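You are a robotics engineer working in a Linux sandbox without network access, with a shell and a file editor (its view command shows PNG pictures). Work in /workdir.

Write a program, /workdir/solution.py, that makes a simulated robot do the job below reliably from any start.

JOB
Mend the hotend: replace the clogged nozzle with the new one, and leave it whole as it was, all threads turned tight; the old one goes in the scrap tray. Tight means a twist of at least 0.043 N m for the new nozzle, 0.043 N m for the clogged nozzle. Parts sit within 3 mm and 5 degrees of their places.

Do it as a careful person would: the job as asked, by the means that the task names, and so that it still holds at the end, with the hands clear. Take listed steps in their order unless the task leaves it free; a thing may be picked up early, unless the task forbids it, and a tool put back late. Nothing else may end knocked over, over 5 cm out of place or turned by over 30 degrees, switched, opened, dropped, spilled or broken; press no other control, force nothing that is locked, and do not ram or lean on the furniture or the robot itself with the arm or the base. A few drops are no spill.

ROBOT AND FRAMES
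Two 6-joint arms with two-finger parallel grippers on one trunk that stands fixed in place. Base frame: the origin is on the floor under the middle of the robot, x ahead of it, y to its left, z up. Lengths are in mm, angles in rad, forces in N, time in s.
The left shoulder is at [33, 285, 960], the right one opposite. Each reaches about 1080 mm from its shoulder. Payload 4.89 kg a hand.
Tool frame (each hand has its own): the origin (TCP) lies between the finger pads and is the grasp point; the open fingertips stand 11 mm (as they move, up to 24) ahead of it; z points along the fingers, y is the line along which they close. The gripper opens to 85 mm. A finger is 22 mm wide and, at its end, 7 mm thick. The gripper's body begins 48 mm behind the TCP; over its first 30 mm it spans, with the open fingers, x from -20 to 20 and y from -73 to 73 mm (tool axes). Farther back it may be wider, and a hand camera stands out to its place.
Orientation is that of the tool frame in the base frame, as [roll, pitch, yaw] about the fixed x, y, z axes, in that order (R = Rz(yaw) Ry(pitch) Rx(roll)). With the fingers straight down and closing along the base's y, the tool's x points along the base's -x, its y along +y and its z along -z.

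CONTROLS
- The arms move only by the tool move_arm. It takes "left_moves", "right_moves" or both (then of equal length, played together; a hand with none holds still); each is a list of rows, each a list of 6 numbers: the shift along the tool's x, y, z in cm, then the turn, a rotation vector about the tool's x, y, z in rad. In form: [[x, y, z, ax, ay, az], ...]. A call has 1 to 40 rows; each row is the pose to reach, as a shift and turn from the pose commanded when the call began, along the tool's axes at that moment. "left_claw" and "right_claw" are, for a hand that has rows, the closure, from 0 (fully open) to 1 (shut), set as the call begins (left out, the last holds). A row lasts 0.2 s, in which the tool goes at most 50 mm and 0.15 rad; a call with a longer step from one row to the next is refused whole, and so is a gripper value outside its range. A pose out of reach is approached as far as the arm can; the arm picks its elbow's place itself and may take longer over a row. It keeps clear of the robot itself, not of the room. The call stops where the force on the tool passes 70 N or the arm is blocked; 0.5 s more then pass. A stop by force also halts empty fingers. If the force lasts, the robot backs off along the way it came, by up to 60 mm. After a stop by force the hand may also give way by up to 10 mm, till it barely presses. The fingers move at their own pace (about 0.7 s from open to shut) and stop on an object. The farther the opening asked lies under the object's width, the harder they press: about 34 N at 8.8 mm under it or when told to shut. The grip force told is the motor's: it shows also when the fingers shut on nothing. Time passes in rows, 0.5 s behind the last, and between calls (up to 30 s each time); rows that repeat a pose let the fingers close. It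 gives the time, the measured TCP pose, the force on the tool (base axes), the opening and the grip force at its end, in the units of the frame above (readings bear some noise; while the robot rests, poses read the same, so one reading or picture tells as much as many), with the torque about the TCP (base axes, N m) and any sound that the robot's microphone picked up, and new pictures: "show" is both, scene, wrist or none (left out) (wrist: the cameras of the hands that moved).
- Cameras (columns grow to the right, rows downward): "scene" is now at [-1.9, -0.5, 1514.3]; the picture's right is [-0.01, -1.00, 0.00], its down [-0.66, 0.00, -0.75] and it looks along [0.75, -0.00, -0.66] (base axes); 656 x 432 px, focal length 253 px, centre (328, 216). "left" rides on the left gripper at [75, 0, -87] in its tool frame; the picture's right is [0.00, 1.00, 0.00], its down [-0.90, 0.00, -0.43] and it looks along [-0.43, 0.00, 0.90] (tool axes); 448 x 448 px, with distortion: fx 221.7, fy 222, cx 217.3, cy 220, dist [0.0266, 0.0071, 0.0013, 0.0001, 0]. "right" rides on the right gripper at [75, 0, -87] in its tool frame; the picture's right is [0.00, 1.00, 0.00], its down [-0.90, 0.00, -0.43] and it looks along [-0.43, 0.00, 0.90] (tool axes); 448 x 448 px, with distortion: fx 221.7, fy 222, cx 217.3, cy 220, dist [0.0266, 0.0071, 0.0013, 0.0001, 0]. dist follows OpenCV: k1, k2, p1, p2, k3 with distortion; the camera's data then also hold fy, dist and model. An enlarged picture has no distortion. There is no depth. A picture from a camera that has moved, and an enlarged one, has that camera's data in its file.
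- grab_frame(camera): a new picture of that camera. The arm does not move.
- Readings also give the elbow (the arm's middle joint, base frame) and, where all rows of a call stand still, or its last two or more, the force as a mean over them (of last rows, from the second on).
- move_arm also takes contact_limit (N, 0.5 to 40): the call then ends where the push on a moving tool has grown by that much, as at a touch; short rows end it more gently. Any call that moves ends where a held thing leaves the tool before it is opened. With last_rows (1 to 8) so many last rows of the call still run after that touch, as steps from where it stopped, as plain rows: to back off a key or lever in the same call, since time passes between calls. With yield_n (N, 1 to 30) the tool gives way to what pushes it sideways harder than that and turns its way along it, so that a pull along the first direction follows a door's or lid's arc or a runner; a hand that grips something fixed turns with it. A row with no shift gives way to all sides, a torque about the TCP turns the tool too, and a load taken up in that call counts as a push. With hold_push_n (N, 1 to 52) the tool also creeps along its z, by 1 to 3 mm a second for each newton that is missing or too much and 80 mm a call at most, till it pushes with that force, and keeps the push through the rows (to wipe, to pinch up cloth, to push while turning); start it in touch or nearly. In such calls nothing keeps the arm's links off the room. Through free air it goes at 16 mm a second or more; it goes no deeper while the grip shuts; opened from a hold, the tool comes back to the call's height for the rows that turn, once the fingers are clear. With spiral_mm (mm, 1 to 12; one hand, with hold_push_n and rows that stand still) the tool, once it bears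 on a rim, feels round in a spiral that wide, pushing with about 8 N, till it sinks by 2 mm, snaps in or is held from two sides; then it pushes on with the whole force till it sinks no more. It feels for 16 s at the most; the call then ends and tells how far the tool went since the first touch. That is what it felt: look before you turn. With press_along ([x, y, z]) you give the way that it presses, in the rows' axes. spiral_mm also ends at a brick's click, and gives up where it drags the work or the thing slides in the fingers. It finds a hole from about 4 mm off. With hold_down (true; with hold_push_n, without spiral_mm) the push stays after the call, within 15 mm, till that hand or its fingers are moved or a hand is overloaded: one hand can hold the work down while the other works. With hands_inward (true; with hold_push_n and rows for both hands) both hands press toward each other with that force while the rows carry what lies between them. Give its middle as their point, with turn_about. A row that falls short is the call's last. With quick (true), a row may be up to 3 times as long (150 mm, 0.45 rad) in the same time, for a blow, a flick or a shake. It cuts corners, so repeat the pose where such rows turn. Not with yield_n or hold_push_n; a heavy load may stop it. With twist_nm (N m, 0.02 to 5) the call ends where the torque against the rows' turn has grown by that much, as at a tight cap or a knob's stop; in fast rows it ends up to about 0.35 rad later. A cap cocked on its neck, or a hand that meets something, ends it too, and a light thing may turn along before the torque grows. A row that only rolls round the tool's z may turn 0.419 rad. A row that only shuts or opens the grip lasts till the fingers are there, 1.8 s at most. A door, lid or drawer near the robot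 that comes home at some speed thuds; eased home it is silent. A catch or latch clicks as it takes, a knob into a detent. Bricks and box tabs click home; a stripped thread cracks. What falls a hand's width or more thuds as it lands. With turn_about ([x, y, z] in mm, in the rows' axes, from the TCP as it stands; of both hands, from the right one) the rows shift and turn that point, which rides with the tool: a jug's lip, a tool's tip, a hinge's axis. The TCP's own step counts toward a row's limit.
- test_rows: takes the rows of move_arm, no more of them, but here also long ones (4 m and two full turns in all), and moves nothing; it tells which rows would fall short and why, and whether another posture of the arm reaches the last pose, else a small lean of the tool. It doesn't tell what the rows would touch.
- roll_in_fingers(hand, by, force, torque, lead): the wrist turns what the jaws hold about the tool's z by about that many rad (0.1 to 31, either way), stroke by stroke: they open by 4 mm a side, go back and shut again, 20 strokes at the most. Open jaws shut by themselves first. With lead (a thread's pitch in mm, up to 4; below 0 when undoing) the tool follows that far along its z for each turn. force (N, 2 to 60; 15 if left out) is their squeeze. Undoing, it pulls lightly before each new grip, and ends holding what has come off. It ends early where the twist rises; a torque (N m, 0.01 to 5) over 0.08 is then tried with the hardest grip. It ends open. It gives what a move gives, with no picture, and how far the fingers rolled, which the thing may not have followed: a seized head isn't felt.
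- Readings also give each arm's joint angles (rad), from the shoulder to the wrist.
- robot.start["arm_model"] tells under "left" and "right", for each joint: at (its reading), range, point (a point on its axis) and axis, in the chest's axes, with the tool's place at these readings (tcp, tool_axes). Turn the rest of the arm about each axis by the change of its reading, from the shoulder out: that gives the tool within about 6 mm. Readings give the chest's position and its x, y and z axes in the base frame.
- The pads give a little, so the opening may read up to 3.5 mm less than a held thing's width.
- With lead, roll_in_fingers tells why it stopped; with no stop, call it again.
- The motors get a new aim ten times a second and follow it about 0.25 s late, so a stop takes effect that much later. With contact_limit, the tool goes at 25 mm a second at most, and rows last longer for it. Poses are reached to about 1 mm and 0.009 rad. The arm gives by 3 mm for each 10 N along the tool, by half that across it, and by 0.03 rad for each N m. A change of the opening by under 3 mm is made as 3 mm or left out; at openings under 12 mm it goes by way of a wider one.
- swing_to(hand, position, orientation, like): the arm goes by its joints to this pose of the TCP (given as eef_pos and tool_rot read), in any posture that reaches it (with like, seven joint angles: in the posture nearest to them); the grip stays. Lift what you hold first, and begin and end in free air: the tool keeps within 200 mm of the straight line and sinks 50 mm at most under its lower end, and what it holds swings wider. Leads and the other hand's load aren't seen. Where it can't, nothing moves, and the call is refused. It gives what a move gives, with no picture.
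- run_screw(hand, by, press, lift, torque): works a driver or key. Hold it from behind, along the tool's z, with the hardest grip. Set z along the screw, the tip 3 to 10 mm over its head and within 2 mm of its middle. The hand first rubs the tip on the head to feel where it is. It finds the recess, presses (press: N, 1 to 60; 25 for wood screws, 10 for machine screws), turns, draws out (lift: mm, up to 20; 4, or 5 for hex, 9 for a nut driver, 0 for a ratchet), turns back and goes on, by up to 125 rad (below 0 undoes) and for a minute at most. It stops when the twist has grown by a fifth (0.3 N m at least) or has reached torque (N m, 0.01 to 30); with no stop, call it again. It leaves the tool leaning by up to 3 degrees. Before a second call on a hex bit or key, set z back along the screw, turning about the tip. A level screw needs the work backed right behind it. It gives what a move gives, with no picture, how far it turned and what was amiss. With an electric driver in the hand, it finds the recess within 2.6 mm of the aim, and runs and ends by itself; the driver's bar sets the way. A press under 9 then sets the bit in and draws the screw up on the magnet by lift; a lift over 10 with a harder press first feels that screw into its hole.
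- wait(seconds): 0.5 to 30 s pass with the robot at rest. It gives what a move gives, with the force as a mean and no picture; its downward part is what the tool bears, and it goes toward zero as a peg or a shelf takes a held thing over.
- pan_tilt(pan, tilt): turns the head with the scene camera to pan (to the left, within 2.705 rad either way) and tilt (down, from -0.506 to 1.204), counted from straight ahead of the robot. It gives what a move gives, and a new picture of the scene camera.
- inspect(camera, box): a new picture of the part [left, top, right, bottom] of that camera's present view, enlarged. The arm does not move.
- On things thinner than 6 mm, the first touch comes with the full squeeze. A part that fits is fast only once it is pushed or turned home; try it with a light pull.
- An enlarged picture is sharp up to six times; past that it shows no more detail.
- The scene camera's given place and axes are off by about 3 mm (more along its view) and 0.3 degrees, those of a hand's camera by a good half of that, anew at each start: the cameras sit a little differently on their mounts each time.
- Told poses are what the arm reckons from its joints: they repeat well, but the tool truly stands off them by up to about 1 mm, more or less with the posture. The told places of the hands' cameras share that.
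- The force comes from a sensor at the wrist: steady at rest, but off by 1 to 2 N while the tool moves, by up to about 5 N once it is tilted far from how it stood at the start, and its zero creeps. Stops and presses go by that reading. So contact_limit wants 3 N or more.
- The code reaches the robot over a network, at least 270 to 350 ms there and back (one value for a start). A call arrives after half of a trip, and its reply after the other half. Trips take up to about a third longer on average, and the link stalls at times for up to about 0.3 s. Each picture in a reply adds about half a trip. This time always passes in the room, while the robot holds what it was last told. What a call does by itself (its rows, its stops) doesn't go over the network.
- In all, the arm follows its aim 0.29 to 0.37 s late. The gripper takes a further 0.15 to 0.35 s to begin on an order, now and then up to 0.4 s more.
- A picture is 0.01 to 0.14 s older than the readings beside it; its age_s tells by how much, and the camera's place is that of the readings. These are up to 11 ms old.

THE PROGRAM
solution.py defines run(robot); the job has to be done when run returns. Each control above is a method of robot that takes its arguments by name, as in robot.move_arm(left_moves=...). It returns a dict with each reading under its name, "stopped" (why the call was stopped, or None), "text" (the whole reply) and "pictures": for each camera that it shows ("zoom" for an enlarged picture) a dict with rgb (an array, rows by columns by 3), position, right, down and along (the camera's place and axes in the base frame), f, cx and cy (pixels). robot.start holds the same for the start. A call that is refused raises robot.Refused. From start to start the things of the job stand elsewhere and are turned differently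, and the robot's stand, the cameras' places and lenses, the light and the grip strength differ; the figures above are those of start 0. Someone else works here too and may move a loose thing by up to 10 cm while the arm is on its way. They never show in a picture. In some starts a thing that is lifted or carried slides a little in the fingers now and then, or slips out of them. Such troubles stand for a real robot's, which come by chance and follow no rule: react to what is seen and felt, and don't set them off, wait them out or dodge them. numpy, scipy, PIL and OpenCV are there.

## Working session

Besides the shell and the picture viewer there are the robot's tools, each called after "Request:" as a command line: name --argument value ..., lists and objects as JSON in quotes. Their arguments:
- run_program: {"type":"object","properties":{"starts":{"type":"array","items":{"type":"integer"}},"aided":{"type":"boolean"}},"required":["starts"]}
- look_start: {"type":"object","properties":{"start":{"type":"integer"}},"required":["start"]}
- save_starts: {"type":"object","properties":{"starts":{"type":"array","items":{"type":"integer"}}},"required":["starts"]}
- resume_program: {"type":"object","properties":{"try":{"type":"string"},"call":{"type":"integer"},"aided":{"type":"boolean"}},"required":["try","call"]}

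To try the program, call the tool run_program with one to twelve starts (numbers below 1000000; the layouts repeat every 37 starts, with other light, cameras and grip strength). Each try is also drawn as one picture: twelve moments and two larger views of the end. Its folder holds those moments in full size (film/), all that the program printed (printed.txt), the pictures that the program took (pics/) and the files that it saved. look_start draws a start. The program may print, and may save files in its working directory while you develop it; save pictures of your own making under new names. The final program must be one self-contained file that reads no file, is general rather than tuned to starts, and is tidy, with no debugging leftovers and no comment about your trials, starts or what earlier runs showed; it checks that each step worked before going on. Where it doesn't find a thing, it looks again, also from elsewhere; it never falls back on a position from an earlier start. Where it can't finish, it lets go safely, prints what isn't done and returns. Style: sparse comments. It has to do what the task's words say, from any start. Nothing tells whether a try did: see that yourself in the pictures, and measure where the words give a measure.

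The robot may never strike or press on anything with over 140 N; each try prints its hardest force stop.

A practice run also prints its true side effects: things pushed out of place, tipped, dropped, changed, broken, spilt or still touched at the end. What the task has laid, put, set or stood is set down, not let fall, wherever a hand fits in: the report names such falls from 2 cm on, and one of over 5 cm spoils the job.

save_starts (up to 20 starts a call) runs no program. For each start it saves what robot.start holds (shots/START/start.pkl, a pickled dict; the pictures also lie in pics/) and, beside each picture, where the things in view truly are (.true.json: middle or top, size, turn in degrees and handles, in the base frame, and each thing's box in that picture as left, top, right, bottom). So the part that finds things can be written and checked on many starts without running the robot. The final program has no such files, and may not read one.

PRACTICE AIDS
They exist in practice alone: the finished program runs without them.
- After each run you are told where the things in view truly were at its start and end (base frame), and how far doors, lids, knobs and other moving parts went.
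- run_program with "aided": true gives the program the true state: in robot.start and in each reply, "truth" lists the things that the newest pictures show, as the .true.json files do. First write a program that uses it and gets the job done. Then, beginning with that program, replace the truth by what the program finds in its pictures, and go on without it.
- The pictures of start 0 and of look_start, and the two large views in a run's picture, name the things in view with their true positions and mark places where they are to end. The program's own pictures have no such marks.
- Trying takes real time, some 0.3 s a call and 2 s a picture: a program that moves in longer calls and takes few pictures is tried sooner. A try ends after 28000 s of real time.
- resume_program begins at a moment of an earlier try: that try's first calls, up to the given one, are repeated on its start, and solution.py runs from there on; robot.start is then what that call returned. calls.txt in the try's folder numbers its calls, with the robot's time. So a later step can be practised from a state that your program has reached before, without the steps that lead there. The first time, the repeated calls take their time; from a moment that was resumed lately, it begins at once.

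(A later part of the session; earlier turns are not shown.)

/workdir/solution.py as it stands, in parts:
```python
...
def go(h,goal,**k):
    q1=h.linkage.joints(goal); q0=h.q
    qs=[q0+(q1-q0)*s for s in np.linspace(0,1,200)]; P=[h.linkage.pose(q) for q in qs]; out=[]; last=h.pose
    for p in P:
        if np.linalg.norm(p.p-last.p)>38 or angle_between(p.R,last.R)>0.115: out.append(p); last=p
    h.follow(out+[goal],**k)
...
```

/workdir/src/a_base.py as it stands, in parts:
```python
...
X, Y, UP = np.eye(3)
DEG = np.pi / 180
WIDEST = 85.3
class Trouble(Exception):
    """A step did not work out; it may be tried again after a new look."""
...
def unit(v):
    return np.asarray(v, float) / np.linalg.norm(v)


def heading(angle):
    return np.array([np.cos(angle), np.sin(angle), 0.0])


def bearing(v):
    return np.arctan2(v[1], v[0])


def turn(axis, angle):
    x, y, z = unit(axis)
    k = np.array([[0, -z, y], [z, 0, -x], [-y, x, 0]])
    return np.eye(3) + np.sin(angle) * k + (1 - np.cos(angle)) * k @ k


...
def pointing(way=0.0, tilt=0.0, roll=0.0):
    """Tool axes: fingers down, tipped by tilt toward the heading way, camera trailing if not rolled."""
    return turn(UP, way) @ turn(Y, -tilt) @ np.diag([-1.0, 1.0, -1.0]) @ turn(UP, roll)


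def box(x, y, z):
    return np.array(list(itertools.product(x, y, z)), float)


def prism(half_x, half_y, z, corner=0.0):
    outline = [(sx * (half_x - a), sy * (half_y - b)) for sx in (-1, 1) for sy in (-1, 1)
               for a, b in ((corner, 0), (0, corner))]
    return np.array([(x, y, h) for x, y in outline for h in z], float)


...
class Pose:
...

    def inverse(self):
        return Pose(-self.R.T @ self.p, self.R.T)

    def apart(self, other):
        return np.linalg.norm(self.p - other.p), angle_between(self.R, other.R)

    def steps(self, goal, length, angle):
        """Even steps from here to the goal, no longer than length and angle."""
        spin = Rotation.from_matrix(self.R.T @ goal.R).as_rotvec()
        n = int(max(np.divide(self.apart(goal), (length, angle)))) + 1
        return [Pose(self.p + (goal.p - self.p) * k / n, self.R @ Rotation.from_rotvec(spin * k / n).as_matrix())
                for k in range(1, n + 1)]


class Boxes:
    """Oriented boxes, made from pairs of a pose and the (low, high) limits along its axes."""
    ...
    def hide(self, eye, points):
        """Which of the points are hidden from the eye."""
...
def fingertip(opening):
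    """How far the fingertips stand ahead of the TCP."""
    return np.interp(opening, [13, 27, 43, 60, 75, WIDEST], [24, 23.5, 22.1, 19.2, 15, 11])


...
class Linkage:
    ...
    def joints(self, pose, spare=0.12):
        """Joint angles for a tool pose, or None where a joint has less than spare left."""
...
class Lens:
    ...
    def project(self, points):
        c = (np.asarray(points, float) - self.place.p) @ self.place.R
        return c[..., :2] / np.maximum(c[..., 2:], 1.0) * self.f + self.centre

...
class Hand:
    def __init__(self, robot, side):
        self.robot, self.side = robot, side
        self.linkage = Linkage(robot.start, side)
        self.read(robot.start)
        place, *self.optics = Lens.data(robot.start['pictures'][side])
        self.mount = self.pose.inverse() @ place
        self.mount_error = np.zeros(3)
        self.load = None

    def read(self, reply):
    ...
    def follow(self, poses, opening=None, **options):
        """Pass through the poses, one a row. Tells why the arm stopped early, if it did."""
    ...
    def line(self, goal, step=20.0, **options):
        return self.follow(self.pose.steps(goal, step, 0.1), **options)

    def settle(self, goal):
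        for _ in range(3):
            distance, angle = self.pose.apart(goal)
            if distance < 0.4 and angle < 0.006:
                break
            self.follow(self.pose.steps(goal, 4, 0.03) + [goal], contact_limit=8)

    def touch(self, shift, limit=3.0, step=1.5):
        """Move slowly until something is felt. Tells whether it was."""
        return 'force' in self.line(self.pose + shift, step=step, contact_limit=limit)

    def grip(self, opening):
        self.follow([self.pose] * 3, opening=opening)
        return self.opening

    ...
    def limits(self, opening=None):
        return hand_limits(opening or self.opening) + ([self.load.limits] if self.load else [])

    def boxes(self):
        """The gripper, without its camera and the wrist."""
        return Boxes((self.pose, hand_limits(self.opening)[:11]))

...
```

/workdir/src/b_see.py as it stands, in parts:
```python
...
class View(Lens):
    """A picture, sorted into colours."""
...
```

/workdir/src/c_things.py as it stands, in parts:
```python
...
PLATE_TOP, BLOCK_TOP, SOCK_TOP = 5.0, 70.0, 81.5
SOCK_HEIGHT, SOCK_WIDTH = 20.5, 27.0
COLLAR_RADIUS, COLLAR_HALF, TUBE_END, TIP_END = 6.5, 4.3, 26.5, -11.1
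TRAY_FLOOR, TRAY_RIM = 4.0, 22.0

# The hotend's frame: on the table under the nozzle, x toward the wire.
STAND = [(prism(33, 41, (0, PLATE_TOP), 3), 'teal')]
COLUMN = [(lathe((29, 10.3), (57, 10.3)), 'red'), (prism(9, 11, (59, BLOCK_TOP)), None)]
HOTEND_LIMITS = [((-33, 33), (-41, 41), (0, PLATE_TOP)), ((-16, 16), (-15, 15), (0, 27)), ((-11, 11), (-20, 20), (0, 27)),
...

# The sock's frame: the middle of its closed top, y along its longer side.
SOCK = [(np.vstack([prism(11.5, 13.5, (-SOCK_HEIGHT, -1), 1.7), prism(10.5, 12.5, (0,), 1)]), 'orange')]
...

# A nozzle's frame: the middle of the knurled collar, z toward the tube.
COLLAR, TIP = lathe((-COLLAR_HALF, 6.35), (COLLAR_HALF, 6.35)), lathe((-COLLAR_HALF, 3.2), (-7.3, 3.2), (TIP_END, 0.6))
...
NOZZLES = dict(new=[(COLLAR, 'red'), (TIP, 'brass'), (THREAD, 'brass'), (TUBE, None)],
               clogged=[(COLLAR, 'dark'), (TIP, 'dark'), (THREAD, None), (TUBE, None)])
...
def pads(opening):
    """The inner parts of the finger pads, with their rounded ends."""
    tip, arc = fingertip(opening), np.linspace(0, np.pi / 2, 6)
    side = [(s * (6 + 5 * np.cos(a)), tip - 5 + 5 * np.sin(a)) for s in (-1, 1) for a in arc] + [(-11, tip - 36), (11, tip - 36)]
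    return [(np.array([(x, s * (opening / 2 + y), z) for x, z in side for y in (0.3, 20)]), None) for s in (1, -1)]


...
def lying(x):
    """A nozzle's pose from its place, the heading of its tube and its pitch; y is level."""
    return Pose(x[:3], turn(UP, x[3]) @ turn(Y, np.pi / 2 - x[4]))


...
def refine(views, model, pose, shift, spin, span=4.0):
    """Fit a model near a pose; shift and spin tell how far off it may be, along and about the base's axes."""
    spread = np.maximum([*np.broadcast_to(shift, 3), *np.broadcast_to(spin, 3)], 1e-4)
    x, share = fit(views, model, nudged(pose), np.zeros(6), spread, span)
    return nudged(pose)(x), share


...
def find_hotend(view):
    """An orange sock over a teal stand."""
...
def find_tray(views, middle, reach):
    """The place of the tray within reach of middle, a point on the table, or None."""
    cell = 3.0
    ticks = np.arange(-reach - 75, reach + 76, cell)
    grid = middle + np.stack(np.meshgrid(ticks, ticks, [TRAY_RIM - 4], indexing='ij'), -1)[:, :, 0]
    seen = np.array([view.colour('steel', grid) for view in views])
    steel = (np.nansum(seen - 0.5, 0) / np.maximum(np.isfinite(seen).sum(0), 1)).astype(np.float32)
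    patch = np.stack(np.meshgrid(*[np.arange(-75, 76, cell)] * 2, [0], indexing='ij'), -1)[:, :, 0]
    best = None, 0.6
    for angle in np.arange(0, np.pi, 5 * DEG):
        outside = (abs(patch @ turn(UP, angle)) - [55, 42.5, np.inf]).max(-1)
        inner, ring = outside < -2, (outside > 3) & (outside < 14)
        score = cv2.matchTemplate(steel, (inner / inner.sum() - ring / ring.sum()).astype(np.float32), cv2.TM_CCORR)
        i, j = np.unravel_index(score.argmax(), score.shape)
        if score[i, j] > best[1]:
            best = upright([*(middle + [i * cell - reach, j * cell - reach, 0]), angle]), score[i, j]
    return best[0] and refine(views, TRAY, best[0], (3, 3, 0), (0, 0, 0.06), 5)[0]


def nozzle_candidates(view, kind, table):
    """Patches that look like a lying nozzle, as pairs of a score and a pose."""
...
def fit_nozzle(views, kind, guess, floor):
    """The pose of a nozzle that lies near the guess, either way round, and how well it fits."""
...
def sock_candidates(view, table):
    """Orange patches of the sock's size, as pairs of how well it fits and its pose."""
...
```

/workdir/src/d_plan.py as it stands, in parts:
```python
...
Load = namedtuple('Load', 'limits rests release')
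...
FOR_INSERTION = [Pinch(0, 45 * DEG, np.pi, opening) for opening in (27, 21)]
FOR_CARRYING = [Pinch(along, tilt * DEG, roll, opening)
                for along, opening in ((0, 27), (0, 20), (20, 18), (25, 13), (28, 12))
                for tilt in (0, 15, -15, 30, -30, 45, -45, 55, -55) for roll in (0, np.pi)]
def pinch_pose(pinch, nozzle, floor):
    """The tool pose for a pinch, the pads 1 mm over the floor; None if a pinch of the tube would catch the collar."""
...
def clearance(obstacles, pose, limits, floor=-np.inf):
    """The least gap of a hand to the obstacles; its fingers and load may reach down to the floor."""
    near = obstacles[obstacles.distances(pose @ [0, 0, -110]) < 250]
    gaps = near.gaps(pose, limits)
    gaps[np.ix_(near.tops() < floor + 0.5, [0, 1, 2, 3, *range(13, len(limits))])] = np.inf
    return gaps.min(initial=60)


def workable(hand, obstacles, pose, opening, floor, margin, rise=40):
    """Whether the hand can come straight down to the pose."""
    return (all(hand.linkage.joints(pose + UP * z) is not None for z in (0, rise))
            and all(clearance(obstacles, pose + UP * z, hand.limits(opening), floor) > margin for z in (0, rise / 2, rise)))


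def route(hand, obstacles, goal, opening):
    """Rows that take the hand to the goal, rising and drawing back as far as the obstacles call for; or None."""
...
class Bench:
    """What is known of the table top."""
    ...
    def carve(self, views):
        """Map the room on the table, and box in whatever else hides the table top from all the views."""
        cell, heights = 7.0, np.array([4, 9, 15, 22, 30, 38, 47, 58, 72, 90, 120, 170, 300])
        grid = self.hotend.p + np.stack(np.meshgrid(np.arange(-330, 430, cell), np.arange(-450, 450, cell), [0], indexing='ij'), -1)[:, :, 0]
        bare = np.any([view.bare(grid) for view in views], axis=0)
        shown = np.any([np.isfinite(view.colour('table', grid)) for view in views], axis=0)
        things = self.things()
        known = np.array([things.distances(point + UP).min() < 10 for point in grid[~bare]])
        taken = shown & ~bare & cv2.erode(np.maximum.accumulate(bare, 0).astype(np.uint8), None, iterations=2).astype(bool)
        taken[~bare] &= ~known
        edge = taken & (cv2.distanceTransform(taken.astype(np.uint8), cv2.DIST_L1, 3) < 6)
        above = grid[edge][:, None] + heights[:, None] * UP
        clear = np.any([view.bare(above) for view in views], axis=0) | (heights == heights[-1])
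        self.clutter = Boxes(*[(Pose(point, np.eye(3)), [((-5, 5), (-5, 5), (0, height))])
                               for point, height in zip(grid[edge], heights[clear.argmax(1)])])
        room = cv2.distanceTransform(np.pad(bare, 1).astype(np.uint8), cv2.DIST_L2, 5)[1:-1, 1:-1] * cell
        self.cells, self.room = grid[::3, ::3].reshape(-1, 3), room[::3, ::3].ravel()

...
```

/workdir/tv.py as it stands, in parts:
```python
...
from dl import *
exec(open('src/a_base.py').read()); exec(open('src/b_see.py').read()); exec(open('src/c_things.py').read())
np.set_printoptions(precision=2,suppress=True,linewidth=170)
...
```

View /tmp/m.png

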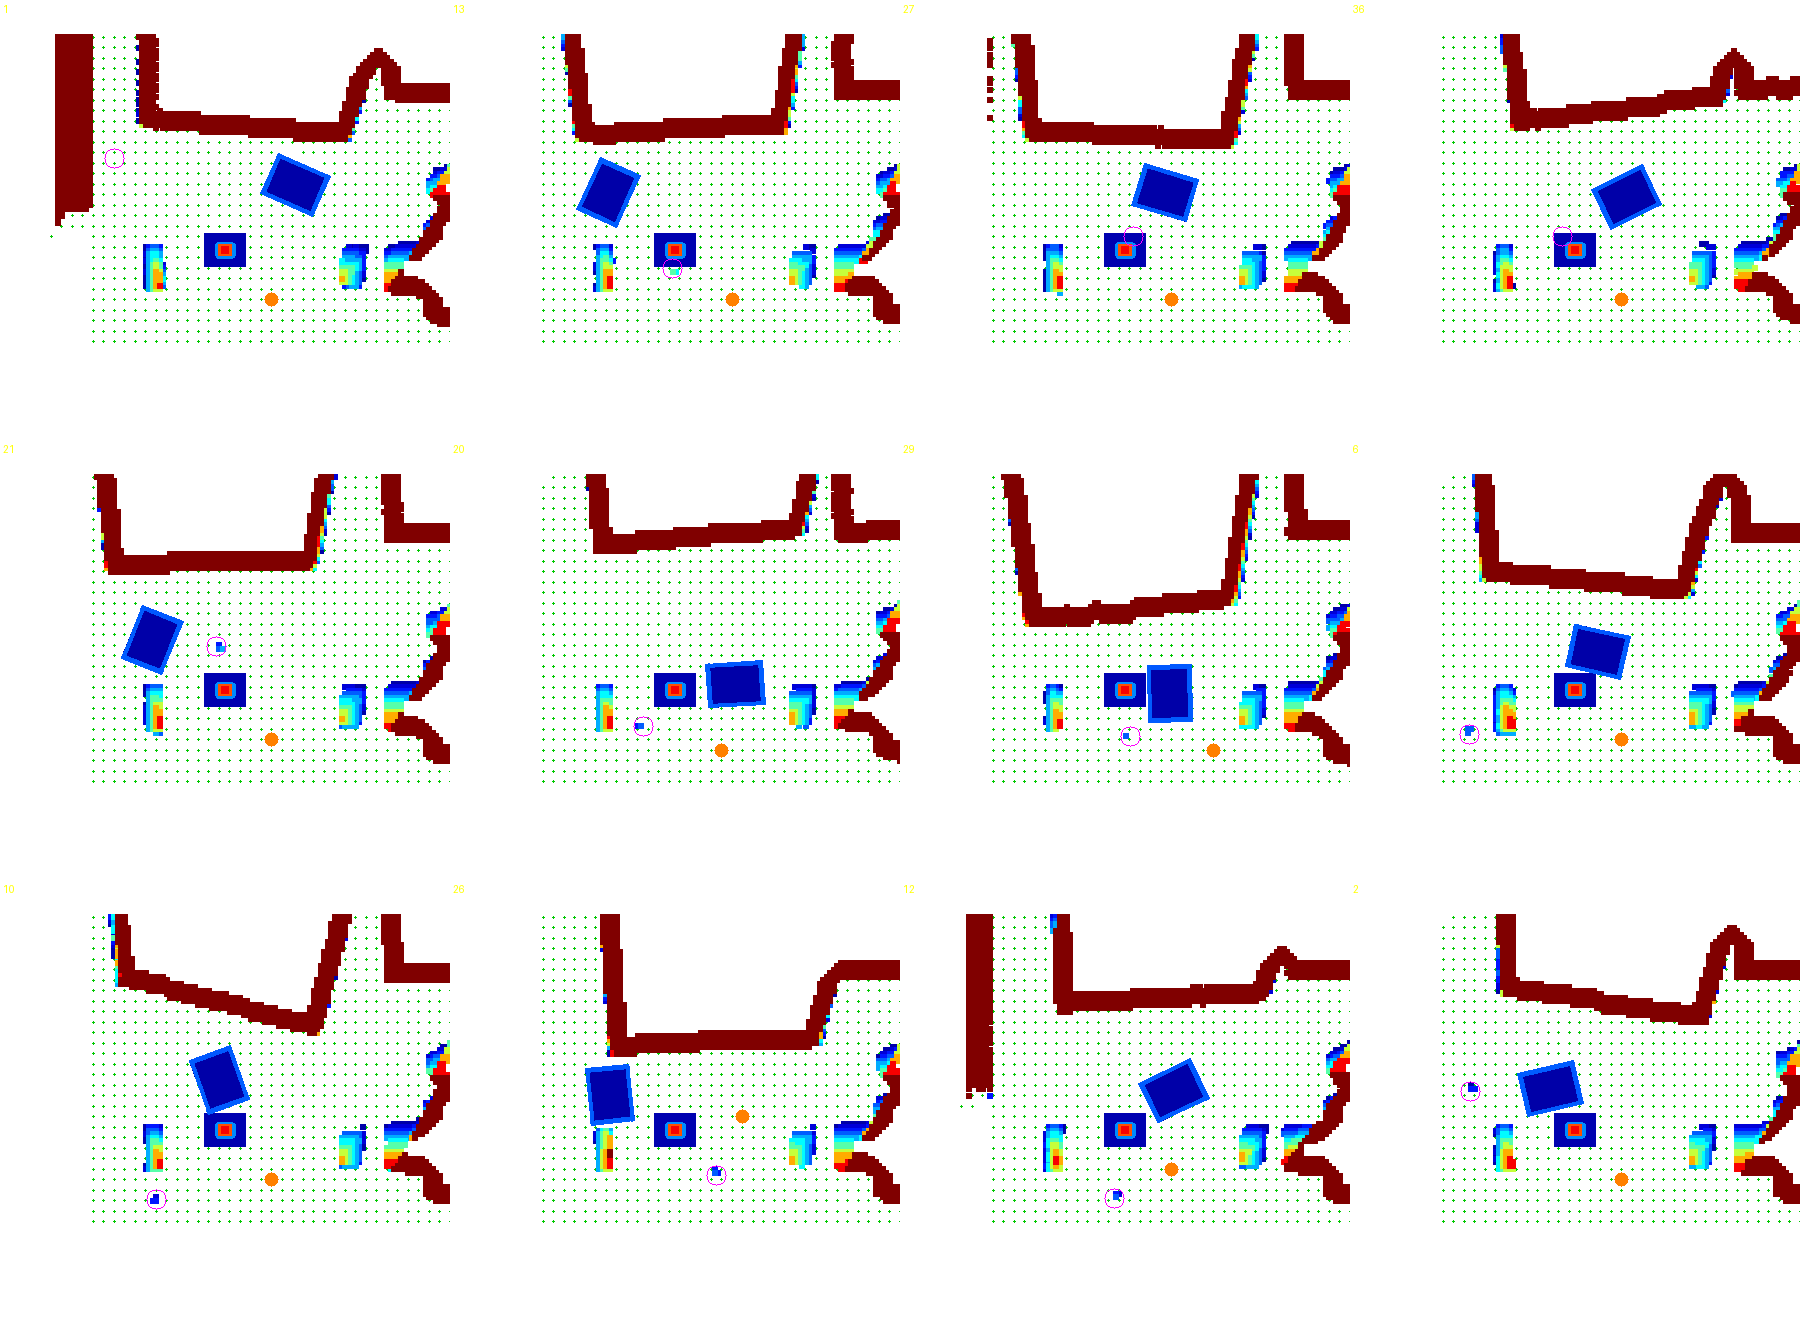

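```bash
cd /workdir && python3 - <<'E'
s=open('src/d_plan.py').read()
s=s.replace("""        grid = self.hotend.p + np.stack(np.meshgrid(np.arange(-330, 430, cell), np.arange(-450, 450, cell), [0], indexing='ij'), -1)[:, :, 0]
        bare = np.any([view.bare(grid) for view in views], axis=0)
""","""        grid = self.hotend.p + lattice(np.arange(-330, 400, cell), np.arange(-305, 330, cell))
        _, labels = cv2.connectedComponents(np.any([view.bare(grid) for view in views], axis=0).astype(np.uint8))
        bare = labels == np.bincount(labels.ravel(), minlength=2)[1:].argmax() + 1
""").replace("cv2.DIST_L1, 3) < 6)","cv2.DIST_L1, 3) < 4)")
open('src/d_plan.py','w').write(s)
s=open('src/c_things.py').read()
s=s.replace("middle + np.stack(np.meshgrid(ticks, ticks, [TRAY_RIM - 4], indexing='ij'), -1)[:, :, 0]","middle + UP * (TRAY_RIM - 4) + lattice(ticks, ticks)")
s=s.replace("np.stack(np.meshgrid(*[np.arange(-75, 76, cell)] * 2, [0], indexing='ij'), -1)[:, :, 0]","lattice(*[np.arange(-75, 76, cell)] * 2)")
s=s.replace("""COLUMN = [""","""DRESSED = STAND + [(SOCK[0][0] + UP * SOCK_TOP, 'orange')]
COLUMN = [""")
a=s.index("# The sock's frame"); b=s.index("# A nozzle's frame"); sock=s[a:b]; s=s[:a]+s[b:]
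s=s.replace("# The hotend's frame",sock+"# The hotend's frame")
open('src/c_things.py','w').write(s)
s=open('src/a_base.py').read()
s=s.replace('''def prism(''','''def lattice(x, y):
    return box(x, y, [0]).reshape(len(x), len(y), 3)


def prism(''')
open('src/a_base.py','w').write(s)
E
cat > src/e_job.py <<'E'
# ---------------------------------------------------------------- the job

PARKED = dict(left=Pose((480, 450, 1020), pointing()), right=Pose((480, -570, 1020), pointing()))
SOCK_HOLD = 5.5
TIGHT = 0.043


def first(pair):
    return pair[0]


class Job:
    def __init__(self, robot):
        self.robot = robot
        self.left, self.right = self.hands = Hand(robot, 'left'), Hand(robot, 'right')
        self.bench = None
        self.scene_error = np.zeros(3)
        self.views = []
        self.loose = dict(new=None, clogged=None)
        self.done = set()

    # Moving

    def obstacles(self, hand, **options):
        other = self.left if hand is self.right else self.right
        room = self.bench.obstacles(**options) if self.bench else Boxes()
        return room + Boxes((other.pose, other.limits()))

    def move(self, hand, rows, opening=None, **options):
        if hand.follow(rows, opening, **options):
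            raise Trouble(f'the {hand.side} arm stopped: {hand.stopped}')

    def shift(self, hand, shift, step=6.0):
        self.move(hand, hand.pose.steps(hand.pose + shift, step, 0.1))

    def travel(self, hand, goal, opening=None):
        rows = route(hand, self.obstacles(hand), goal, opening or hand.opening)
        if rows is None:
            raise Trouble(f'no free way for the {hand.side} arm')
        self.move(hand, rows, opening)

    def park(self, hand):
        if hand.pose.apart(PARKED[hand.side])[0] > 10:
            self.travel(hand, PARKED[hand.side])

    def approach(self, hand, goal):
        """Go the last, short way to a pose, stopping at anything that is met."""
        self.move(hand, hand.pose.steps(goal, 4, 0.03) + [goal], contact_limit=7)
        hand.settle(goal)

    def lower(self, hand, goal):
        """Come straight down until something bears at about the goal."""
        self.approach(hand, goal + UP * 8)
        for _ in range(2):
            if hand.touch(goal.p - UP * 5 - hand.pose.p) and hand.pose.p[2] < goal.p[2] + 4.5:
                return
        raise Trouble('nothing bears where it should')

    # Looking

    def picture(self, hand, point, radius, without=''):
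        view = hand.picture(point, radius)
        view.screens += self.bench.things(without)
        return view

    def face(self, hand, point, distance, along=-UP, without=''):
        """Bring the hand's camera to see a point from about that distance and direction."""
        obstacles, things = self.obstacles(hand), self.bench.things(without)
        out, options = bearing(point - hand.linkage.base), []
        for way, tilt, roll in box(range(-60, 61, 20), range(0, 61, 12), range(-160, 161, 20)) * DEG:
            R = pointing(out + way, tilt, roll)
            miss = np.linalg.norm(R @ hand.mount.R[:, 2] - unit(along))
            pose = Pose(point - R @ (hand.mount @ (UP * distance)), R)
            if miss < 0.8 and (q := hand.linkage.joints(pose)) is not None:
                options.append((miss + 0.08 * abs(q - hand.q).max(), pose))
        for _, pose in sorted(options, key=first):
            seen = not things.hide(pose @ hand.mount.p, point + box((-5, 5), (-5, 5), [2])).any()
            if seen and clearance(obstacles, pose, hand.limits()) > 22 and (rows := route(hand, obstacles, pose, hand.opening)):
                return self.move(hand, rows)
        raise Trouble('there is no place to look from')

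    def scene(self, picture):
        view = View(picture)
        view.place = view.place + self.scene_error
        return view

    def scene_views(self):
        wide = self.scene(self.robot.grab_frame(camera='scene')['pictures']['scene'])
        window = wide.window(self.bench.hotend.p + X * 20, 200)
        return [wide, self.scene(self.robot.inspect(camera='scene', box=window)['pictures']['zoom'])]

    def overview(self, hand):
        middle = self.bench.hotend.p + (30, 40 * hand.linkage.sign, 0)
        self.face(hand, middle, 370, (0.15, -0.5 * hand.linkage.sign, -1), 'hotend sock nozzle tray')
        return hand.picture(middle, 330)

    def calibrate(self, hand):
        """Find where the hand's camera truly sits, from the sight of its own open fingers."""
        views = [hand.picture(hand.pose @ (4, side * 44, 3), 18) for side in (1, -1)]
        for view in views:
            view.screens = Boxes((hand.pose, [((-30, 30), y, (-60, 30)) for y in ((50, 80), (-80, -50))]))
        x, share = fit(views, pads(hand.opening), lambda x: hand.pose @ Pose(x, np.eye(3)), (0, 0, 0), (3, 3, 3), 5)
        if share < 0.8:
            return False
        hand.mount_error = hand.mount_error - x
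        return True

    def chart(self, views):
        bench = self.bench
        bench.tray = None
        for view in views:
            view.screens += bench.things()
        bench.tray = find_tray(views[1:], bench.hotend.p + X * 50, 270)
        for view in views:
            view.screens += bench.things('hotend sock nozzle')
        bench.carve(views)
        self.views = views[1:]

    def survey(self):
        """Look over the whole table afresh."""
        for hand in self.hands:
            self.park(hand)
        views = self.scene_views() + [self.overview(self.left)]
        self.park(self.left)
        self.chart(views + [self.overview(self.right)])

    def upright_over(self, point, yaw):
        """The right hand pointing down at a point, turned by yaw or half a turn more."""
        poses = [Pose(point, pointing(yaw + half)) for half in (0, np.pi)]
        options = [(abs(q[5]), pose) for pose in poses if (q := self.right.linkage.joints(pose)) is not None]
        if not options:
            raise Trouble('it is out of reach')
        return min(options, key=first)[1]

    def find_bench(self):
        for hand in self.hands:
            self.travel(hand, PARKED[hand.side], WIDEST)
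        for pan, tilt in ((0, 0.74), (-0.5, 0.74), (0.5, 0.74), (0, 0.95), (0, 0.55)):
            wide = View(self.robot.pan_tilt(pan=pan, tilt=tilt)['pictures']['scene'])
            if hotend := find_hotend(wide):
                break
        else:
            raise Trouble('the hotend is not in sight')
        sight = hotend.p - wide.place.p
        self.robot.pan_tilt(pan=float(bearing(sight)), tilt=float(np.arctan2(-sight[2], np.hypot(*sight[:2]))))
        self.bench, self.scene_error = Bench(hotend), np.zeros(3)
        bench, views = self.bench, self.scene_views()
        seen, _ = refine(views[1:], DRESSED, find_hotend(views[1]) or hotend, (10, 10, 0), (0, 0, 0.3), 8)
        bench.hotend, bench.sock = seen, seen + UP * SOCK_TOP
        bench.carve(views)
        overviews = []
        for hand in self.hands:
            view, before = self.overview(hand), hand.mount_error
            view_tool = hand.pose
            if not self.calibrate(hand):
                self.face(hand, bench.spots(seen.p)[0], 240)
                if not self.calibrate(hand):
                    raise Trouble(f'the {hand.side} camera does not show the fingers')
            view.place = view.place + view_tool.R @ (hand.mount_error - before)
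            overviews.append(view)
            if hand is self.left:
                self.park(hand)
        bench.carve(views + overviews)
        self.measure_hotend(overviews[-1])
        self.scene_error = bench.hotend.p - seen.p
        for view in views:
            view.place = view.place + self.scene_error
        self.chart(views + overviews)

    def measure_hotend(self, overview):
        """Place the hotend from close by, from three sides so that the camera's errors cancel."""
        bench, hand, views = self.bench, self.right, []
        sock = refine([overview], DRESSED, bench.hotend, (10, 10, 1), (0, 0, 0.3), 10)[0] + UP * SOCK_TOP
        for yaw in (2.1, -2.1, 0):
            self.travel(hand, Pose(sock.p + UP * 48, pointing(bearing(sock.p - hand.linkage.base) * bool(yaw) + yaw)))
            views.append(hand.picture(sock.p - UP * 10, 32))
            sock, share = refine(views, SOCK, sock, 5, (0, 0, 0.2), 5)
        if share < 0.5:
            raise Trouble('the sock on the hotend is not made out')
        bench.hotend, bench.sock = sock + -UP * SOCK_TOP, sock

    def spot_nozzle(self, kind):
        """A close look at a loose nozzle; searches for it if it is not where it was."""
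        for search in range(5):
            if search == 1:
                self.survey()
            elif search:
                point = self.bench.hotend.p + heading(search * 2.1 + 1) * 110
                hand = self.hand_for(point)
                self.face(hand, point, 300, (0.1, 0, -1), 'hotend sock nozzle tray')
                self.views = [self.picture(hand, point, 220)]
            found = [pair for view in self.views for pair in nozzle_candidates(view, kind, self.bench.level)]
            guesses = [pose for score, pose in sorted(found, key=first, reverse=True) if score > 1.1]
            tried = []
            for guess in [self.loose[kind]] + guesses:
                if guess and len(tried) < 3 and all(guess.apart(other)[0] > 40 for other in tried):
                    tried.append(guess)
                    hand = self.hand_for(guess.p)
                    self.face(hand, guess.p, 230)
                    if nozzle := self.nozzle_near(hand, kind, guess, 45) or self.nozzle_near(hand, kind, guess, 150):
                        return nozzle
            self.loose[kind] = None
        raise Trouble(f'the {kind} nozzle is not to be found')

    def hand_for(self, point):
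        hand = self.left if np.linalg.norm((point - self.right.linkage.base)[:2]) > 1000 else self.right
        self.park(self.left if hand is self.right else self.right)
        return hand

    def nozzle_near(self, hand, kind, guess, radius):
        bench, view = self.bench, self.picture(hand, guess @ (UP * 6), radius)
        for score, pose in sorted(nozzle_candidates(view, kind, bench.floor(guess.p)), key=first, reverse=True)[:2]:
            if score > 1.0:
                pose, _ = fit_nozzle([view], kind, pose, bench.floor(pose.p))
                pose, share = fit_nozzle([view], kind, pose, bench.floor(pose.p))
                if share > 0.65:
                    self.loose[kind] = pose
                    return pose
        return None

    # Taking and putting down

    def set_down(self, hand, places, accept=lambda place: True):
        """Carry the load to the first of the places, poses on some floor, that the hand can serve, and let go."""
        obstacles, load = self.obstacles(hand), hand.load
        for margin, place, rest in itertools.product((10, 4), places, load.rests):
            goal = place @ rest
            if (workable(hand, obstacles, goal, load.release, place.p[2], margin) and accept(place)
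                    and (rows := route(hand, obstacles, goal + UP * 35, hand.opening))):
                self.move(hand, rows)
                self.lower(hand, goal)
                self.move(hand, [hand.pose + UP * 0.5] * 4, load.release)
                hand.load = None
                self.shift(hand, UP * 45)
                return place
        raise Trouble('there is no place to put it down')

    def pinches(self, hand, nozzle, choices):
        """Those of the pinches that the hand has room for, the roomy ones first."""
        floor = self.bench.floor(nozzle.p)
        obstacles = self.obstacles(hand, clear_of=nozzle @ box([0], [0], (-6, 6, 20)))
        for margin, pinch in itertools.product((6, 3, 1.2), choices):
            pose = pinch_pose(pinch, nozzle, floor)
            if pose and workable(hand, obstacles, pose, pinch.opening, floor, margin):
                yield pinch

    def pinch(self, hand, kind, nozzle, pinch):
        """Take a lying nozzle. Gives its pose in the tool frame, or None if it was not there any more."""
        floor = self.bench.floor(nozzle.p)
        self.park(self.left if hand is self.right else self.right)
        self.travel(hand, pinch_pose(pinch, nozzle, floor) + UP * 38, 40)
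        seen = self.nozzle_near(hand, kind, nozzle, 32)
        if not seen or seen.apart(nozzle)[0] > 5 or seen.apart(nozzle)[1] > 0.2:
            return None
        goal = pinch_pose(pinch, seen, floor) or pinch_pose(pinch, nozzle, floor)
        hand.grip(pinch.opening)
        self.lower(hand, goal + -UP)
        hand.line(hand.pose + UP)
        width = hand.grip(0)
        if not (3 < width < 7.5 if pinch.along else 11 < width < 14.5):
            hand.grip(pinch.opening)
            raise Trouble(f'the {kind} nozzle was not taken')
        held = hand.pose.inverse() @ seen
        corners = held @ box((-6.5, 6.5), (-6.5, 6.5), (TIP_END, TUBE_END))
        rest = Pose([*seen.p[:2], floor], turn(UP, bearing(seen.R[:, 2]))).inverse() @ hand.pose
        hand.load = Load(np.column_stack([corners.min(0), corners.max(0)]), [rest], pinch.opening)
        self.shift(hand, UP * 40)
        return held

    def take_any_way(self, kind, nozzle):
        """Take a lying nozzle with whichever hand and pinch there is room for. Gives the hand."""
        for hand in (self.right, self.left):
            if pinch := next(self.pinches(hand, nozzle, FOR_CARRYING), None):
                return self.pinch(hand, kind, nozzle, pinch) and hand
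        raise Trouble(f'the fingers have no room at the {kind} nozzle')

    def lay_out(self, hand, kind):
        """Lay a held nozzle on the open table, if possible so that it can be taken for insertion."""
        bench = self.bench
        spots = bench.spots(bench.hotend.p + (-100, -30 if hand is self.right else 60, 0), [bench.sock.p])
        out = bearing(bench.hotend.p - self.right.linkage.base)

        def nozzle_at(place):
            return lying([*(place.p + UP * COLLAR_RADIUS), bearing(place.R[:, 0]), 0])

        def handy(place):
            return all(next(self.pinches(self.right, nozzle_at(place @ Pose((0, 0, 0), turn(UP, a))), FOR_INSERTION[:1]), None)
                       for a in (-0.2, 0.2))

        places = [Pose(spot, turn(UP, out + a * DEG)) for spot in spots for a in (-40, 40, -65, 65)]
        try:
            place = self.set_down(hand, places, handy)
        except Trouble:
            if hand.stopped:
                raise
            place = self.set_down(hand, [Pose(spot, turn(UP, a)) for spot in spots for a in np.arange(0, 6.2, 0.35)])
        self.loose[kind] = nozzle_at(place)

    def sock_in_hand(self, guess):
        hand = self.right
        pose, share = refine([hand.picture(hand.pose @ guess.p, 30)], SOCK, hand.pose @ guess, (3, 3, 2), (0.05, 0.05, 0.02))
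        if share < 0.5:
            raise Trouble('the sock is not in the fingers')
        return hand.pose.inverse() @ pose

    def lift_sock(self, squeeze):
        """Take the sock by its sides and lift it. Gives its pose in the tool frame."""
        hand, sock = self.right, self.bench.sock
        self.approach(hand, self.upright_over(sock.p + UP * SOCK_HOLD, bearing(sock.R[:, 0])))
        if not 18 < hand.grip(squeeze) < SOCK_WIDTH + 2:
            hand.grip(45)
            raise Trouble('the sock was not taken')
        held = hand.pose.inverse() @ sock
        rest = Pose(UP * (SOCK_HEIGHT + SOCK_HOLD), pointing())
        hand.load, self.bench.sock = Load(((-12, 12), (-14, 14), (0, SOCK_HEIGHT + SOCK_HOLD)), [rest], 45), None
        self.shift(hand, UP * 36, 4)
        return self.sock_in_hand(held)

    def put_sock_aside(self):
        bench, hand = self.bench, self.right
        shun = [pose.p for pose in self.loose.values() if pose]
        places = [Pose(spot, np.eye(3)) for spot in bench.spots(bench.hotend.p + (-100, -110, 0), shun)]
        bench.sock = self.set_down(hand, places) + UP * SOCK_HEIGHT

    def sock_near(self, point, radius):
        view = self.picture(self.right, point - UP * 10, radius, 'sock')
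        share, pose = max(sock_candidates(view, self.bench.level), key=first, default=(0, None))
        return pose if share > 0.7 else None

    def spot_sock(self):
        """Bring the right hand over the loose sock."""
        bench, hand = self.bench, self.right
        for search in range(6):
            if bench.sock:
                self.travel(hand, self.upright_over(bench.sock.p + UP * 48, bearing(bench.sock.R[:, 0])), 45)
                last, bench.sock = bench.sock, self.sock_near(bench.sock.p, 35)
                if bench.sock and bench.sock.apart(last)[0] < 8 and abs(bench.sock.R[:, 0] @ last.R[:, 0]) > 0.97:
                    return
                if not bench.sock:
                    self.face(hand, last.p, 260)
                    bench.sock = self.sock_near(last.p, 160)
            else:
                self.survey()
                found = [pair for view in self.views for pair in sock_candidates(view, bench.level)]
                bench.sock = max(found, key=first, default=(0, None))[1]
        raise Trouble('the sock is not to be found')

    # The steps

    def take_sock_off(self):
        bench, hand = self.bench, self.right
        found = [pair for view in self.views for pair in nozzle_candidates(view, 'new', bench.level)]
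        self.loose['new'] = max(found, key=first, default=(0, None))[1]
        self.travel(hand, self.upright_over(bench.sock.p + UP * 48, bearing(bench.sock.R[:, 0])), 45)
        self.lift_sock(24)
        self.put_sock_aside()

    def grip_collar(self, height):
        """Set the open fingers round the collar of a nozzle in the block, their tips that high over the block."""
        hand, hotend = self.right, self.bench.hotend
        goal = self.upright_over(hotend.p + UP * (BLOCK_TOP + height + fingertip(0)), bearing(hotend.R[:, 0]))
        self.travel(hand, goal + UP * 32, 26)
        self.approach(hand, goal)

    def unscrew(self):
        hand = self.right
        self.grip_collar(1.7)
        for force in (25, 25, 45, 60):
            if 'come off' in hand.roll(by=-31, force=force, lead=-1):
                break
        else:
            raise Trouble('the clogged nozzle does not come off')
        hand.grip(0)
        rests = []
        for tilt, roll in itertools.product((50, 40, 30, 15), (np.pi, 0)):
            R = pointing(0, tilt * DEG, roll)
            rests.append(Pose(-R[:, 2] * [29, 0, 47.5] + UP * 2 * abs(R[2, 0]), R))
        hand.load, self.bench.seated = Load(((-7, 7), (-7, 7), (8, 48)), rests, 24), False
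        self.shift(hand, UP * 36, 4)

    def spot_tray(self, hand):
        bench = self.bench
        for _ in range(3):
            if not bench.tray:
                self.survey()
                continue
            last, bench.tray = bench.tray, None
            self.face(hand, last.p + UP * TRAY_RIM, 280)
            bench.tray = find_tray([self.picture(hand, last.p, 190)], last.p, 120)
            if bench.tray and bench.tray.apart(last)[0] < 30:
                return
        raise Trouble('the scrap tray is not to be found')

    def scrap(self):
        bench, hand = self.bench, self.right
        self.spot_tray(hand)
        out = bearing(bench.tray.p - hand.linkage.base)
        places = [Pose(bench.tray @ (x, y, TRAY_FLOOR), turn(UP, out + a * DEG))
                  for x, y in ((0, 0), (18, 0), (-18, 0), (0, 10), (0, -10)) for a in (20, -20, 0, 45, -45, 75, -75)]
        place = self.set_down(hand, places)
        self.loose['clogged'] = lying([*place.p + UP * COLLAR_RADIUS, bearing(place.R[:, 0]), 0])
        self.face(hand, place.p + UP * 8, 200)
        self.nozzle_near(hand, 'clogged', self.loose['clogged'], 70)

    def fetch_new(self):
        """Get the new nozzle into the right hand, leaning for insertion. Gives its pose in the tool frame."""
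        for _ in range(6):
            nozzle = self.spot_nozzle('new')
            if pinch := next(self.pinches(self.right, nozzle, FOR_INSERTION), None):
                if held := self.pinch(self.right, 'new', nozzle, pinch):
                    return held
            elif hand := self.take_any_way('new', nozzle):
                self.lay_out(hand, 'new')
        raise Trouble('the new nozzle cannot be taken')

    def sight_nozzle(self, held):
        """Measure the held nozzle against the block, from the hand's own camera and from the side."""
        bench, hand = self.bench, self.right
        middle = (hand.pose @ held.p + bench.hotend.p + UP * 50) / 2
        own, side = hand.picture(middle, 40), self.left.picture(middle, 45)
        side.screens += hand.boxes()
        hotend, _ = refine([own], COLUMN, bench.hotend, 0.7, 0, 2)
        seen, share = refine([side], COLUMN, hotend, 2, 0, 4)
        side.place = side.place + (hotend.p - seen.p)
        pose = hand.pose @ held
        pose, share = refine([own, side], NOZZLES['new'], pose, 3, (0.1, 0.1, 0))
        if share < 0.5:
            raise Trouble('the new nozzle is not seen in the fingers')
        return hotend.p + UP * BLOCK_TOP, hand.pose.inverse() @ pose

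    def insert(self):
        bench, hand = self.bench, self.right
        held = self.fetch_new()
        bore = bench.hotend.p + UP * BLOCK_TOP
        way = bearing(bore - hand.linkage.base) + 10 * DEG

        def tube_at(height):
            R = pointing(way, 45 * DEG)
            axis = R @ held.R[:, 2]
            R = Rotation.from_rotvec(np.cross(axis, -UP)).as_matrix() @ R
            return Pose(bore + UP * height - R @ (held @ (UP * TUBE_END)), R)

        self.travel(hand, tube_at(30))
        self.approach(hand, tube_at(12))
        self.face(self.left, bore + UP * 10, 190, heading(way - 105 * DEG) - UP * 0.45, 'nozzle')
        for _ in range(5):
            bore, held = self.sight_nozzle(held)
            offset, lean = hand.pose.apart(tube_at(12))
            if offset > 3 or lean > 0.06:
                self.approach(hand, tube_at(12))
                continue
            self.approach(hand, tube_at(2.5))
            hand.touch(tube_at(-11.5).p - hand.pose.p, step=2)
            if hand.pose.p[2] < tube_at(-7).p[2]:
                break
            self.approach(hand, tube_at(12))
        else:
            raise Trouble('the new nozzle does not find the bore')
        self.move(hand, [hand.pose] * 4, 22)
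        hand.load, self.loose['new'] = None, None
        self.shift(hand, -hand.pose.R[:, 2] * 45)
        bench.seated = True
        self.park(self.left)

    def nozzle_height(self):
        """How far the new nozzle's collar stands over the block; None if it is not standing there."""
        bench, hand = self.bench, self.right
        guess = Pose(bench.hotend.p + UP * (BLOCK_TOP + COLLAR_HALF + 2), pointing())
        pose, share = refine([hand.picture(guess.p, 25)], NOZZLES['new'][:2], guess, (0.5, 0.5, 4), (0.03, 0.03, 0))
        return pose.p[2] - COLLAR_HALF - bench.level - BLOCK_TOP if share > 0.5 else None

    def tighten(self):
        hand = self.right
        self.grip_collar(5.8)
        for _ in range(4):
            if 'twist' in hand.roll(by=31, force=20, lead=1, torque=0.1):
                break
        else:
            raise Trouble('the new nozzle does not come tight')
        hand.grip(0)
        rest = hand.torque[2]
        hand.line(hand.pose @ Pose((0, 0, 0), turn(UP, 0.05)))
        twist = hand.torque[2] - rest
        self.move(hand, [hand.pose] * 3, 26)
        self.shift(hand, UP * 36)
        self.nozzle_height()
        if twist < TIGHT * 1.5:
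            raise Trouble('the new nozzle is not tight')

    def put_sock_on(self):
        bench, hand = self.bench, self.right
        self.spot_sock()
        held = self.lift_sock(21)
        seat = bench.hotend + UP * SOCK_TOP
        self.travel(hand, self.upright_over(seat.p + UP * (SOCK_HOLD + 42), bearing(seat.R[:, 0])))
        held = self.sock_in_hand(held)
        goal = self.upright_over(seat.p, bearing(seat.R[:, 0]))
        goal = goal + -goal.R @ (held.p * [1, 0, 1])
        self.approach(hand, goal + UP * 28)
        hand.touch(-UP * 22, step=2)
        hand.follow([hand.pose] * 12, hold_push_n=25, spiral_mm=4)
        self.move(hand, [hand.pose] * 4, 45)
        hand.load, bench.sock = None, seat
        self.shift(hand, UP * 43)
        refine([hand.picture(seat.p - UP * 10, 32)], SOCK, seat, (1, 1, 4), 0.05)

    def run(self):
        for step in (self.find_bench, self.take_sock_off, self.unscrew, self.scrap, self.insert, self.tighten, self.put_sock_on):
            step()
        for hand in self.hands:
            self.park(hand)


def run(robot):
    Job(robot).run()
E
cat > src/dev.py <<'E'


# ---- dev harness
import os, pickle, sys, time, traceback
np.set_printoptions(precision=1, suppress=True, linewidth=200)
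_LOG = open('log.txt', 'w')
def log(*a):
    print(*a, file=_LOG); _LOG.flush()
def _chain(depth=2, n=3):
    who = sys._getframe(depth); chain = []
    while who and len(chain) < n:
        c = who.f_code.co_name
        if c not in ('follow', 'line', 'move', 'run', '_run', 'refine', '<listcomp>', '<genexpr>', 'picture', 'fit_nozzle'): chain.append(c)
        if c == 'run': break
        who = who.f_back
    return '<'.join(chain)
class _Spy:
    def __init__(s, robot):
        s._r = robot; s.start = robot.start; s.Refused = robot.Refused; s.n = 0; s.truth = robot.start.get('truth', []); s.cpu = time.process_time()
    def __getattr__(s, name):
        fn = getattr(s._r, name)
        def call(**k):
            s.n += 1
            cpu = time.process_time() - s.cpu
            r = fn(**k)
            s.cpu = time.process_time()
            if r.get('truth'): s.truth = r['truth']
            side = k.get('hand') or ('left' if 'left_moves' in k else 'right' if 'right_moves' in k else None)
            slow = f'cpu {cpu:.0f}' if cpu > 3 else ''
            if side:
                t = [l[:170] for l in r['text'].split('\n') if not l.startswith(('t:', 'left_', 'right_', 'chest', 'head pan')) and 'joints allow' not in l]
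                t = ['TOUCH' if 'changed by as much as was asked' in l else l for l in t]
                log(f"#{s.n} {r['t']:.0f} {side[0].upper()} {_chain()}", np.array(r[side + '_eef_pos']), 'F', np.array(r[side + '_contact_force']), 'tz', r[side + '_torque'][2], 'o', r[side + '_opening'], r[side + '_grasp_force'], t or '', slow)
            else:
                tr = [(t['name'][:6], t['centre']) for t in r.get('truth') or [] if t['name'] in ('new nozzle', 'silicone sock', 'clogged nozzle', 'scrap tray')]
                log(f"#{s.n} {name} {k.get('camera', '')} {_chain()}", tr or '', slow)
            return r
        return call
_view_init = View.__init__
def _vi(self, picture):
    _view_init(self, picture); self.rgb = picture['rgb']; self.n = _SPY[0].n
View.__init__ = _vi
_fit = fit; _SPY = []; _FITS = []
def fit(views, model, place, start, spread, span=4.0):
    x, share = _fit(views, model, place, start, spread, span)
    pose = place(x); who = _chain(2, 2)
    if share > 0.6 or 'candidates' not in who and 'nozzle_near' not in who:
        log('   fit', who, [v.n for v in views], pose.p, 'moved', pose.p - place(np.array(start, float)).p, 'turn', round(pose.apart(place(np.array(start, float)))[1] / DEG, 1), 'share', round(share, 2))
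        for v in views:
            if not hasattr(v, 'drawn'): v.drawn = v.rgb.copy()
            for c, _ in model:
                h = cv2.convexHull(v.project(pose @ c).astype(np.float32))
                cv2.polylines(v.drawn, [(h * 16).astype(np.int32)], True, (0, 255, 255) if share > 0.6 else (255, 0, 255), 1, cv2.LINE_AA, 4)
            cv2.imwrite(f'fit_{v.n:03d}.jpg', v.drawn[..., ::-1])
    return x, share
_trouble = Trouble.__init__
def _ti(self, *a):
    _trouble(self, *a); log('!! TROUBLE', a, _chain(2, 4))
Trouble.__init__ = _ti
_run = run
def run(robot):
    _SPY.append(_Spy(robot))
    try: _run(_SPY[0])
    except Exception:
        log(traceback.format_exc()); print(traceback.format_exc()[-300:])
E
cat > build.sh <<'E'
#!/bin/sh
cd /workdir; cat src/a_base.py src/b_see.py src/c_things.py src/d_plan.py src/e_job.py > solution.py
[ "$1" = final ] || cat src/dev.py >> solution.py
python3 -c "import ast;ast.parse(open('solution.py').read())" && wc -l solution.py
E
chmod +x build.sh; ./build.sh
```

```text
1285 solution.py
```

Request:
run_program --starts '[0]' --aided true

```text
start 0: the program ran to its end; ended at 0 s after 0 calls; force stops 0; side effects: none; picture: runs/017_start0/film.png
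truly, at the start (base frame, mm): new nozzle middle [859.0, 36.0, 746.0], turned 73.0 degrees; silicone sock middle [823.0, -52.0, 811.0], turned -90.0 degrees; scrap top [943.0, -156.0, 744.0], turned -92.0 degrees; brown mailer left front ear middle [704.0, -474.0, 741.0], turned to -0.0 degrees (shut 90.0, open 0.0); bearing pack middle [783.0, -302.0, 748.0], turned -6.0 degrees; brown mailer left inner wall middle [784.0, -400.0, 741.0], turned to 0.0 degrees (shut 90.0, open 0.0); brown mailer left wall top middle [784.0, -432.0, 741.0], turned to 0.0 degrees (shut 90.0, open 0.0); brown mailer left outer wall middle [784.0, -464.0, 741.0], turned to -0.0 degrees (shut 90.0, open 0.0); brown mailer front wall middle [703.0, -582.0, 741.0], turned to 0.0 degrees (shut 90.0, open 0.0)
truly, at the end (base frame, mm): new nozzle middle [859.0, 36.0, 746.0], turned 73.0 degrees; silicone sock middle [823.0, -52.0, 811.0], turned -90.0 degrees; scrap top [943.0, -156.0, 744.0], turned -92.0 degrees; brown mailer left front ear middle [704.0, -474.0, 741.0], turned to -0.0 degrees (shut 90.0, open 0.0); bearing pack middle [783.0, -302.0, 748.0], turned -6.0 degrees; brown mailer left inner wall middle [784.0, -400.0, 741.0], turned to 0.0 degrees (shut 90.0, open 0.0); brown mailer left wall top middle [784.0, -432.0, 741.0], turned to 0.0 degrees (shut 90.0, open 0.0); brown mailer left outer wall middle [784.0, -464.0, 741.0], turned to -0.0 degrees (shut 90.0, open 0.0); brown mailer front wall middle [703.0, -582.0, 741.0], turned to 0.0 degrees (shut 90.0, open 0.0)
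truly, parts that move: brown mailer left front ear turns from 90 (shut) to 0 (open) degrees: -0 at the start, -0 to -0 on the way, -0 at the end; brown mailer left inner wall turns from 90 (shut) to 0 (open) degrees: 0 at the start, 0 to 0 on the way, 0 at the end; brown mailer left wall top turns from 90 (shut) to 0 (open) degrees: 0 at the start, 0 to 0 on the way, 0 at the end; brown mailer left outer wall turns from 90 (shut) to 0 (open) degrees: -0 at the start, -0 to -0 on the way, -0 at the end; brown mailer front wall turns from 90 (shut) to 0 (open) degrees: 0 at the start, 0 to 0 on the way, 0 at the end
oute
    keys = [pose + UP * max(TABLE_HEIGHT + height - pose.p[2], 0) - heading(bearing(pose.p - linkage.base)) * back
            ~~~~~~~~~~~~~~~~~~~~~~~~~~~~~~~~~~~~~~~~~~~~~~~~~~~~~~^~~~~~~~~~~~~~~~~~~~~~~~~~~~~~~~~~~~~~~~~~~~~~~~
TypeError: unsupported operand type(s) for -: 'Pose' and 'float'
```

```bash
cd /workdir && python3 - <<'E'
s=open('src/a_base.py').read()
s=s.replace('''    def inverse(self):''','''    def __sub__(self, shift):
        return Pose(self.p - shift, self.R)

    def inverse(self):''')
open('src/a_base.py','w').write(s)
s=open('src/e_job.py').read()
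s=s.replace("+ -","- ")
open('src/e_job.py','w').write(s)
E
wc -l src/*; ./build.sh; python3 -m pyflakes solution.py 2>&1 | head
```

```text
  311 src/a_base.py
  119 src/b_see.py
  142 src/c_things.py
  136 src/d_plan.py
   65 src/dev.py
  515 src/e_job.py
 1288 total
1288 solution.py
python3.13: No module named pyflakes
```

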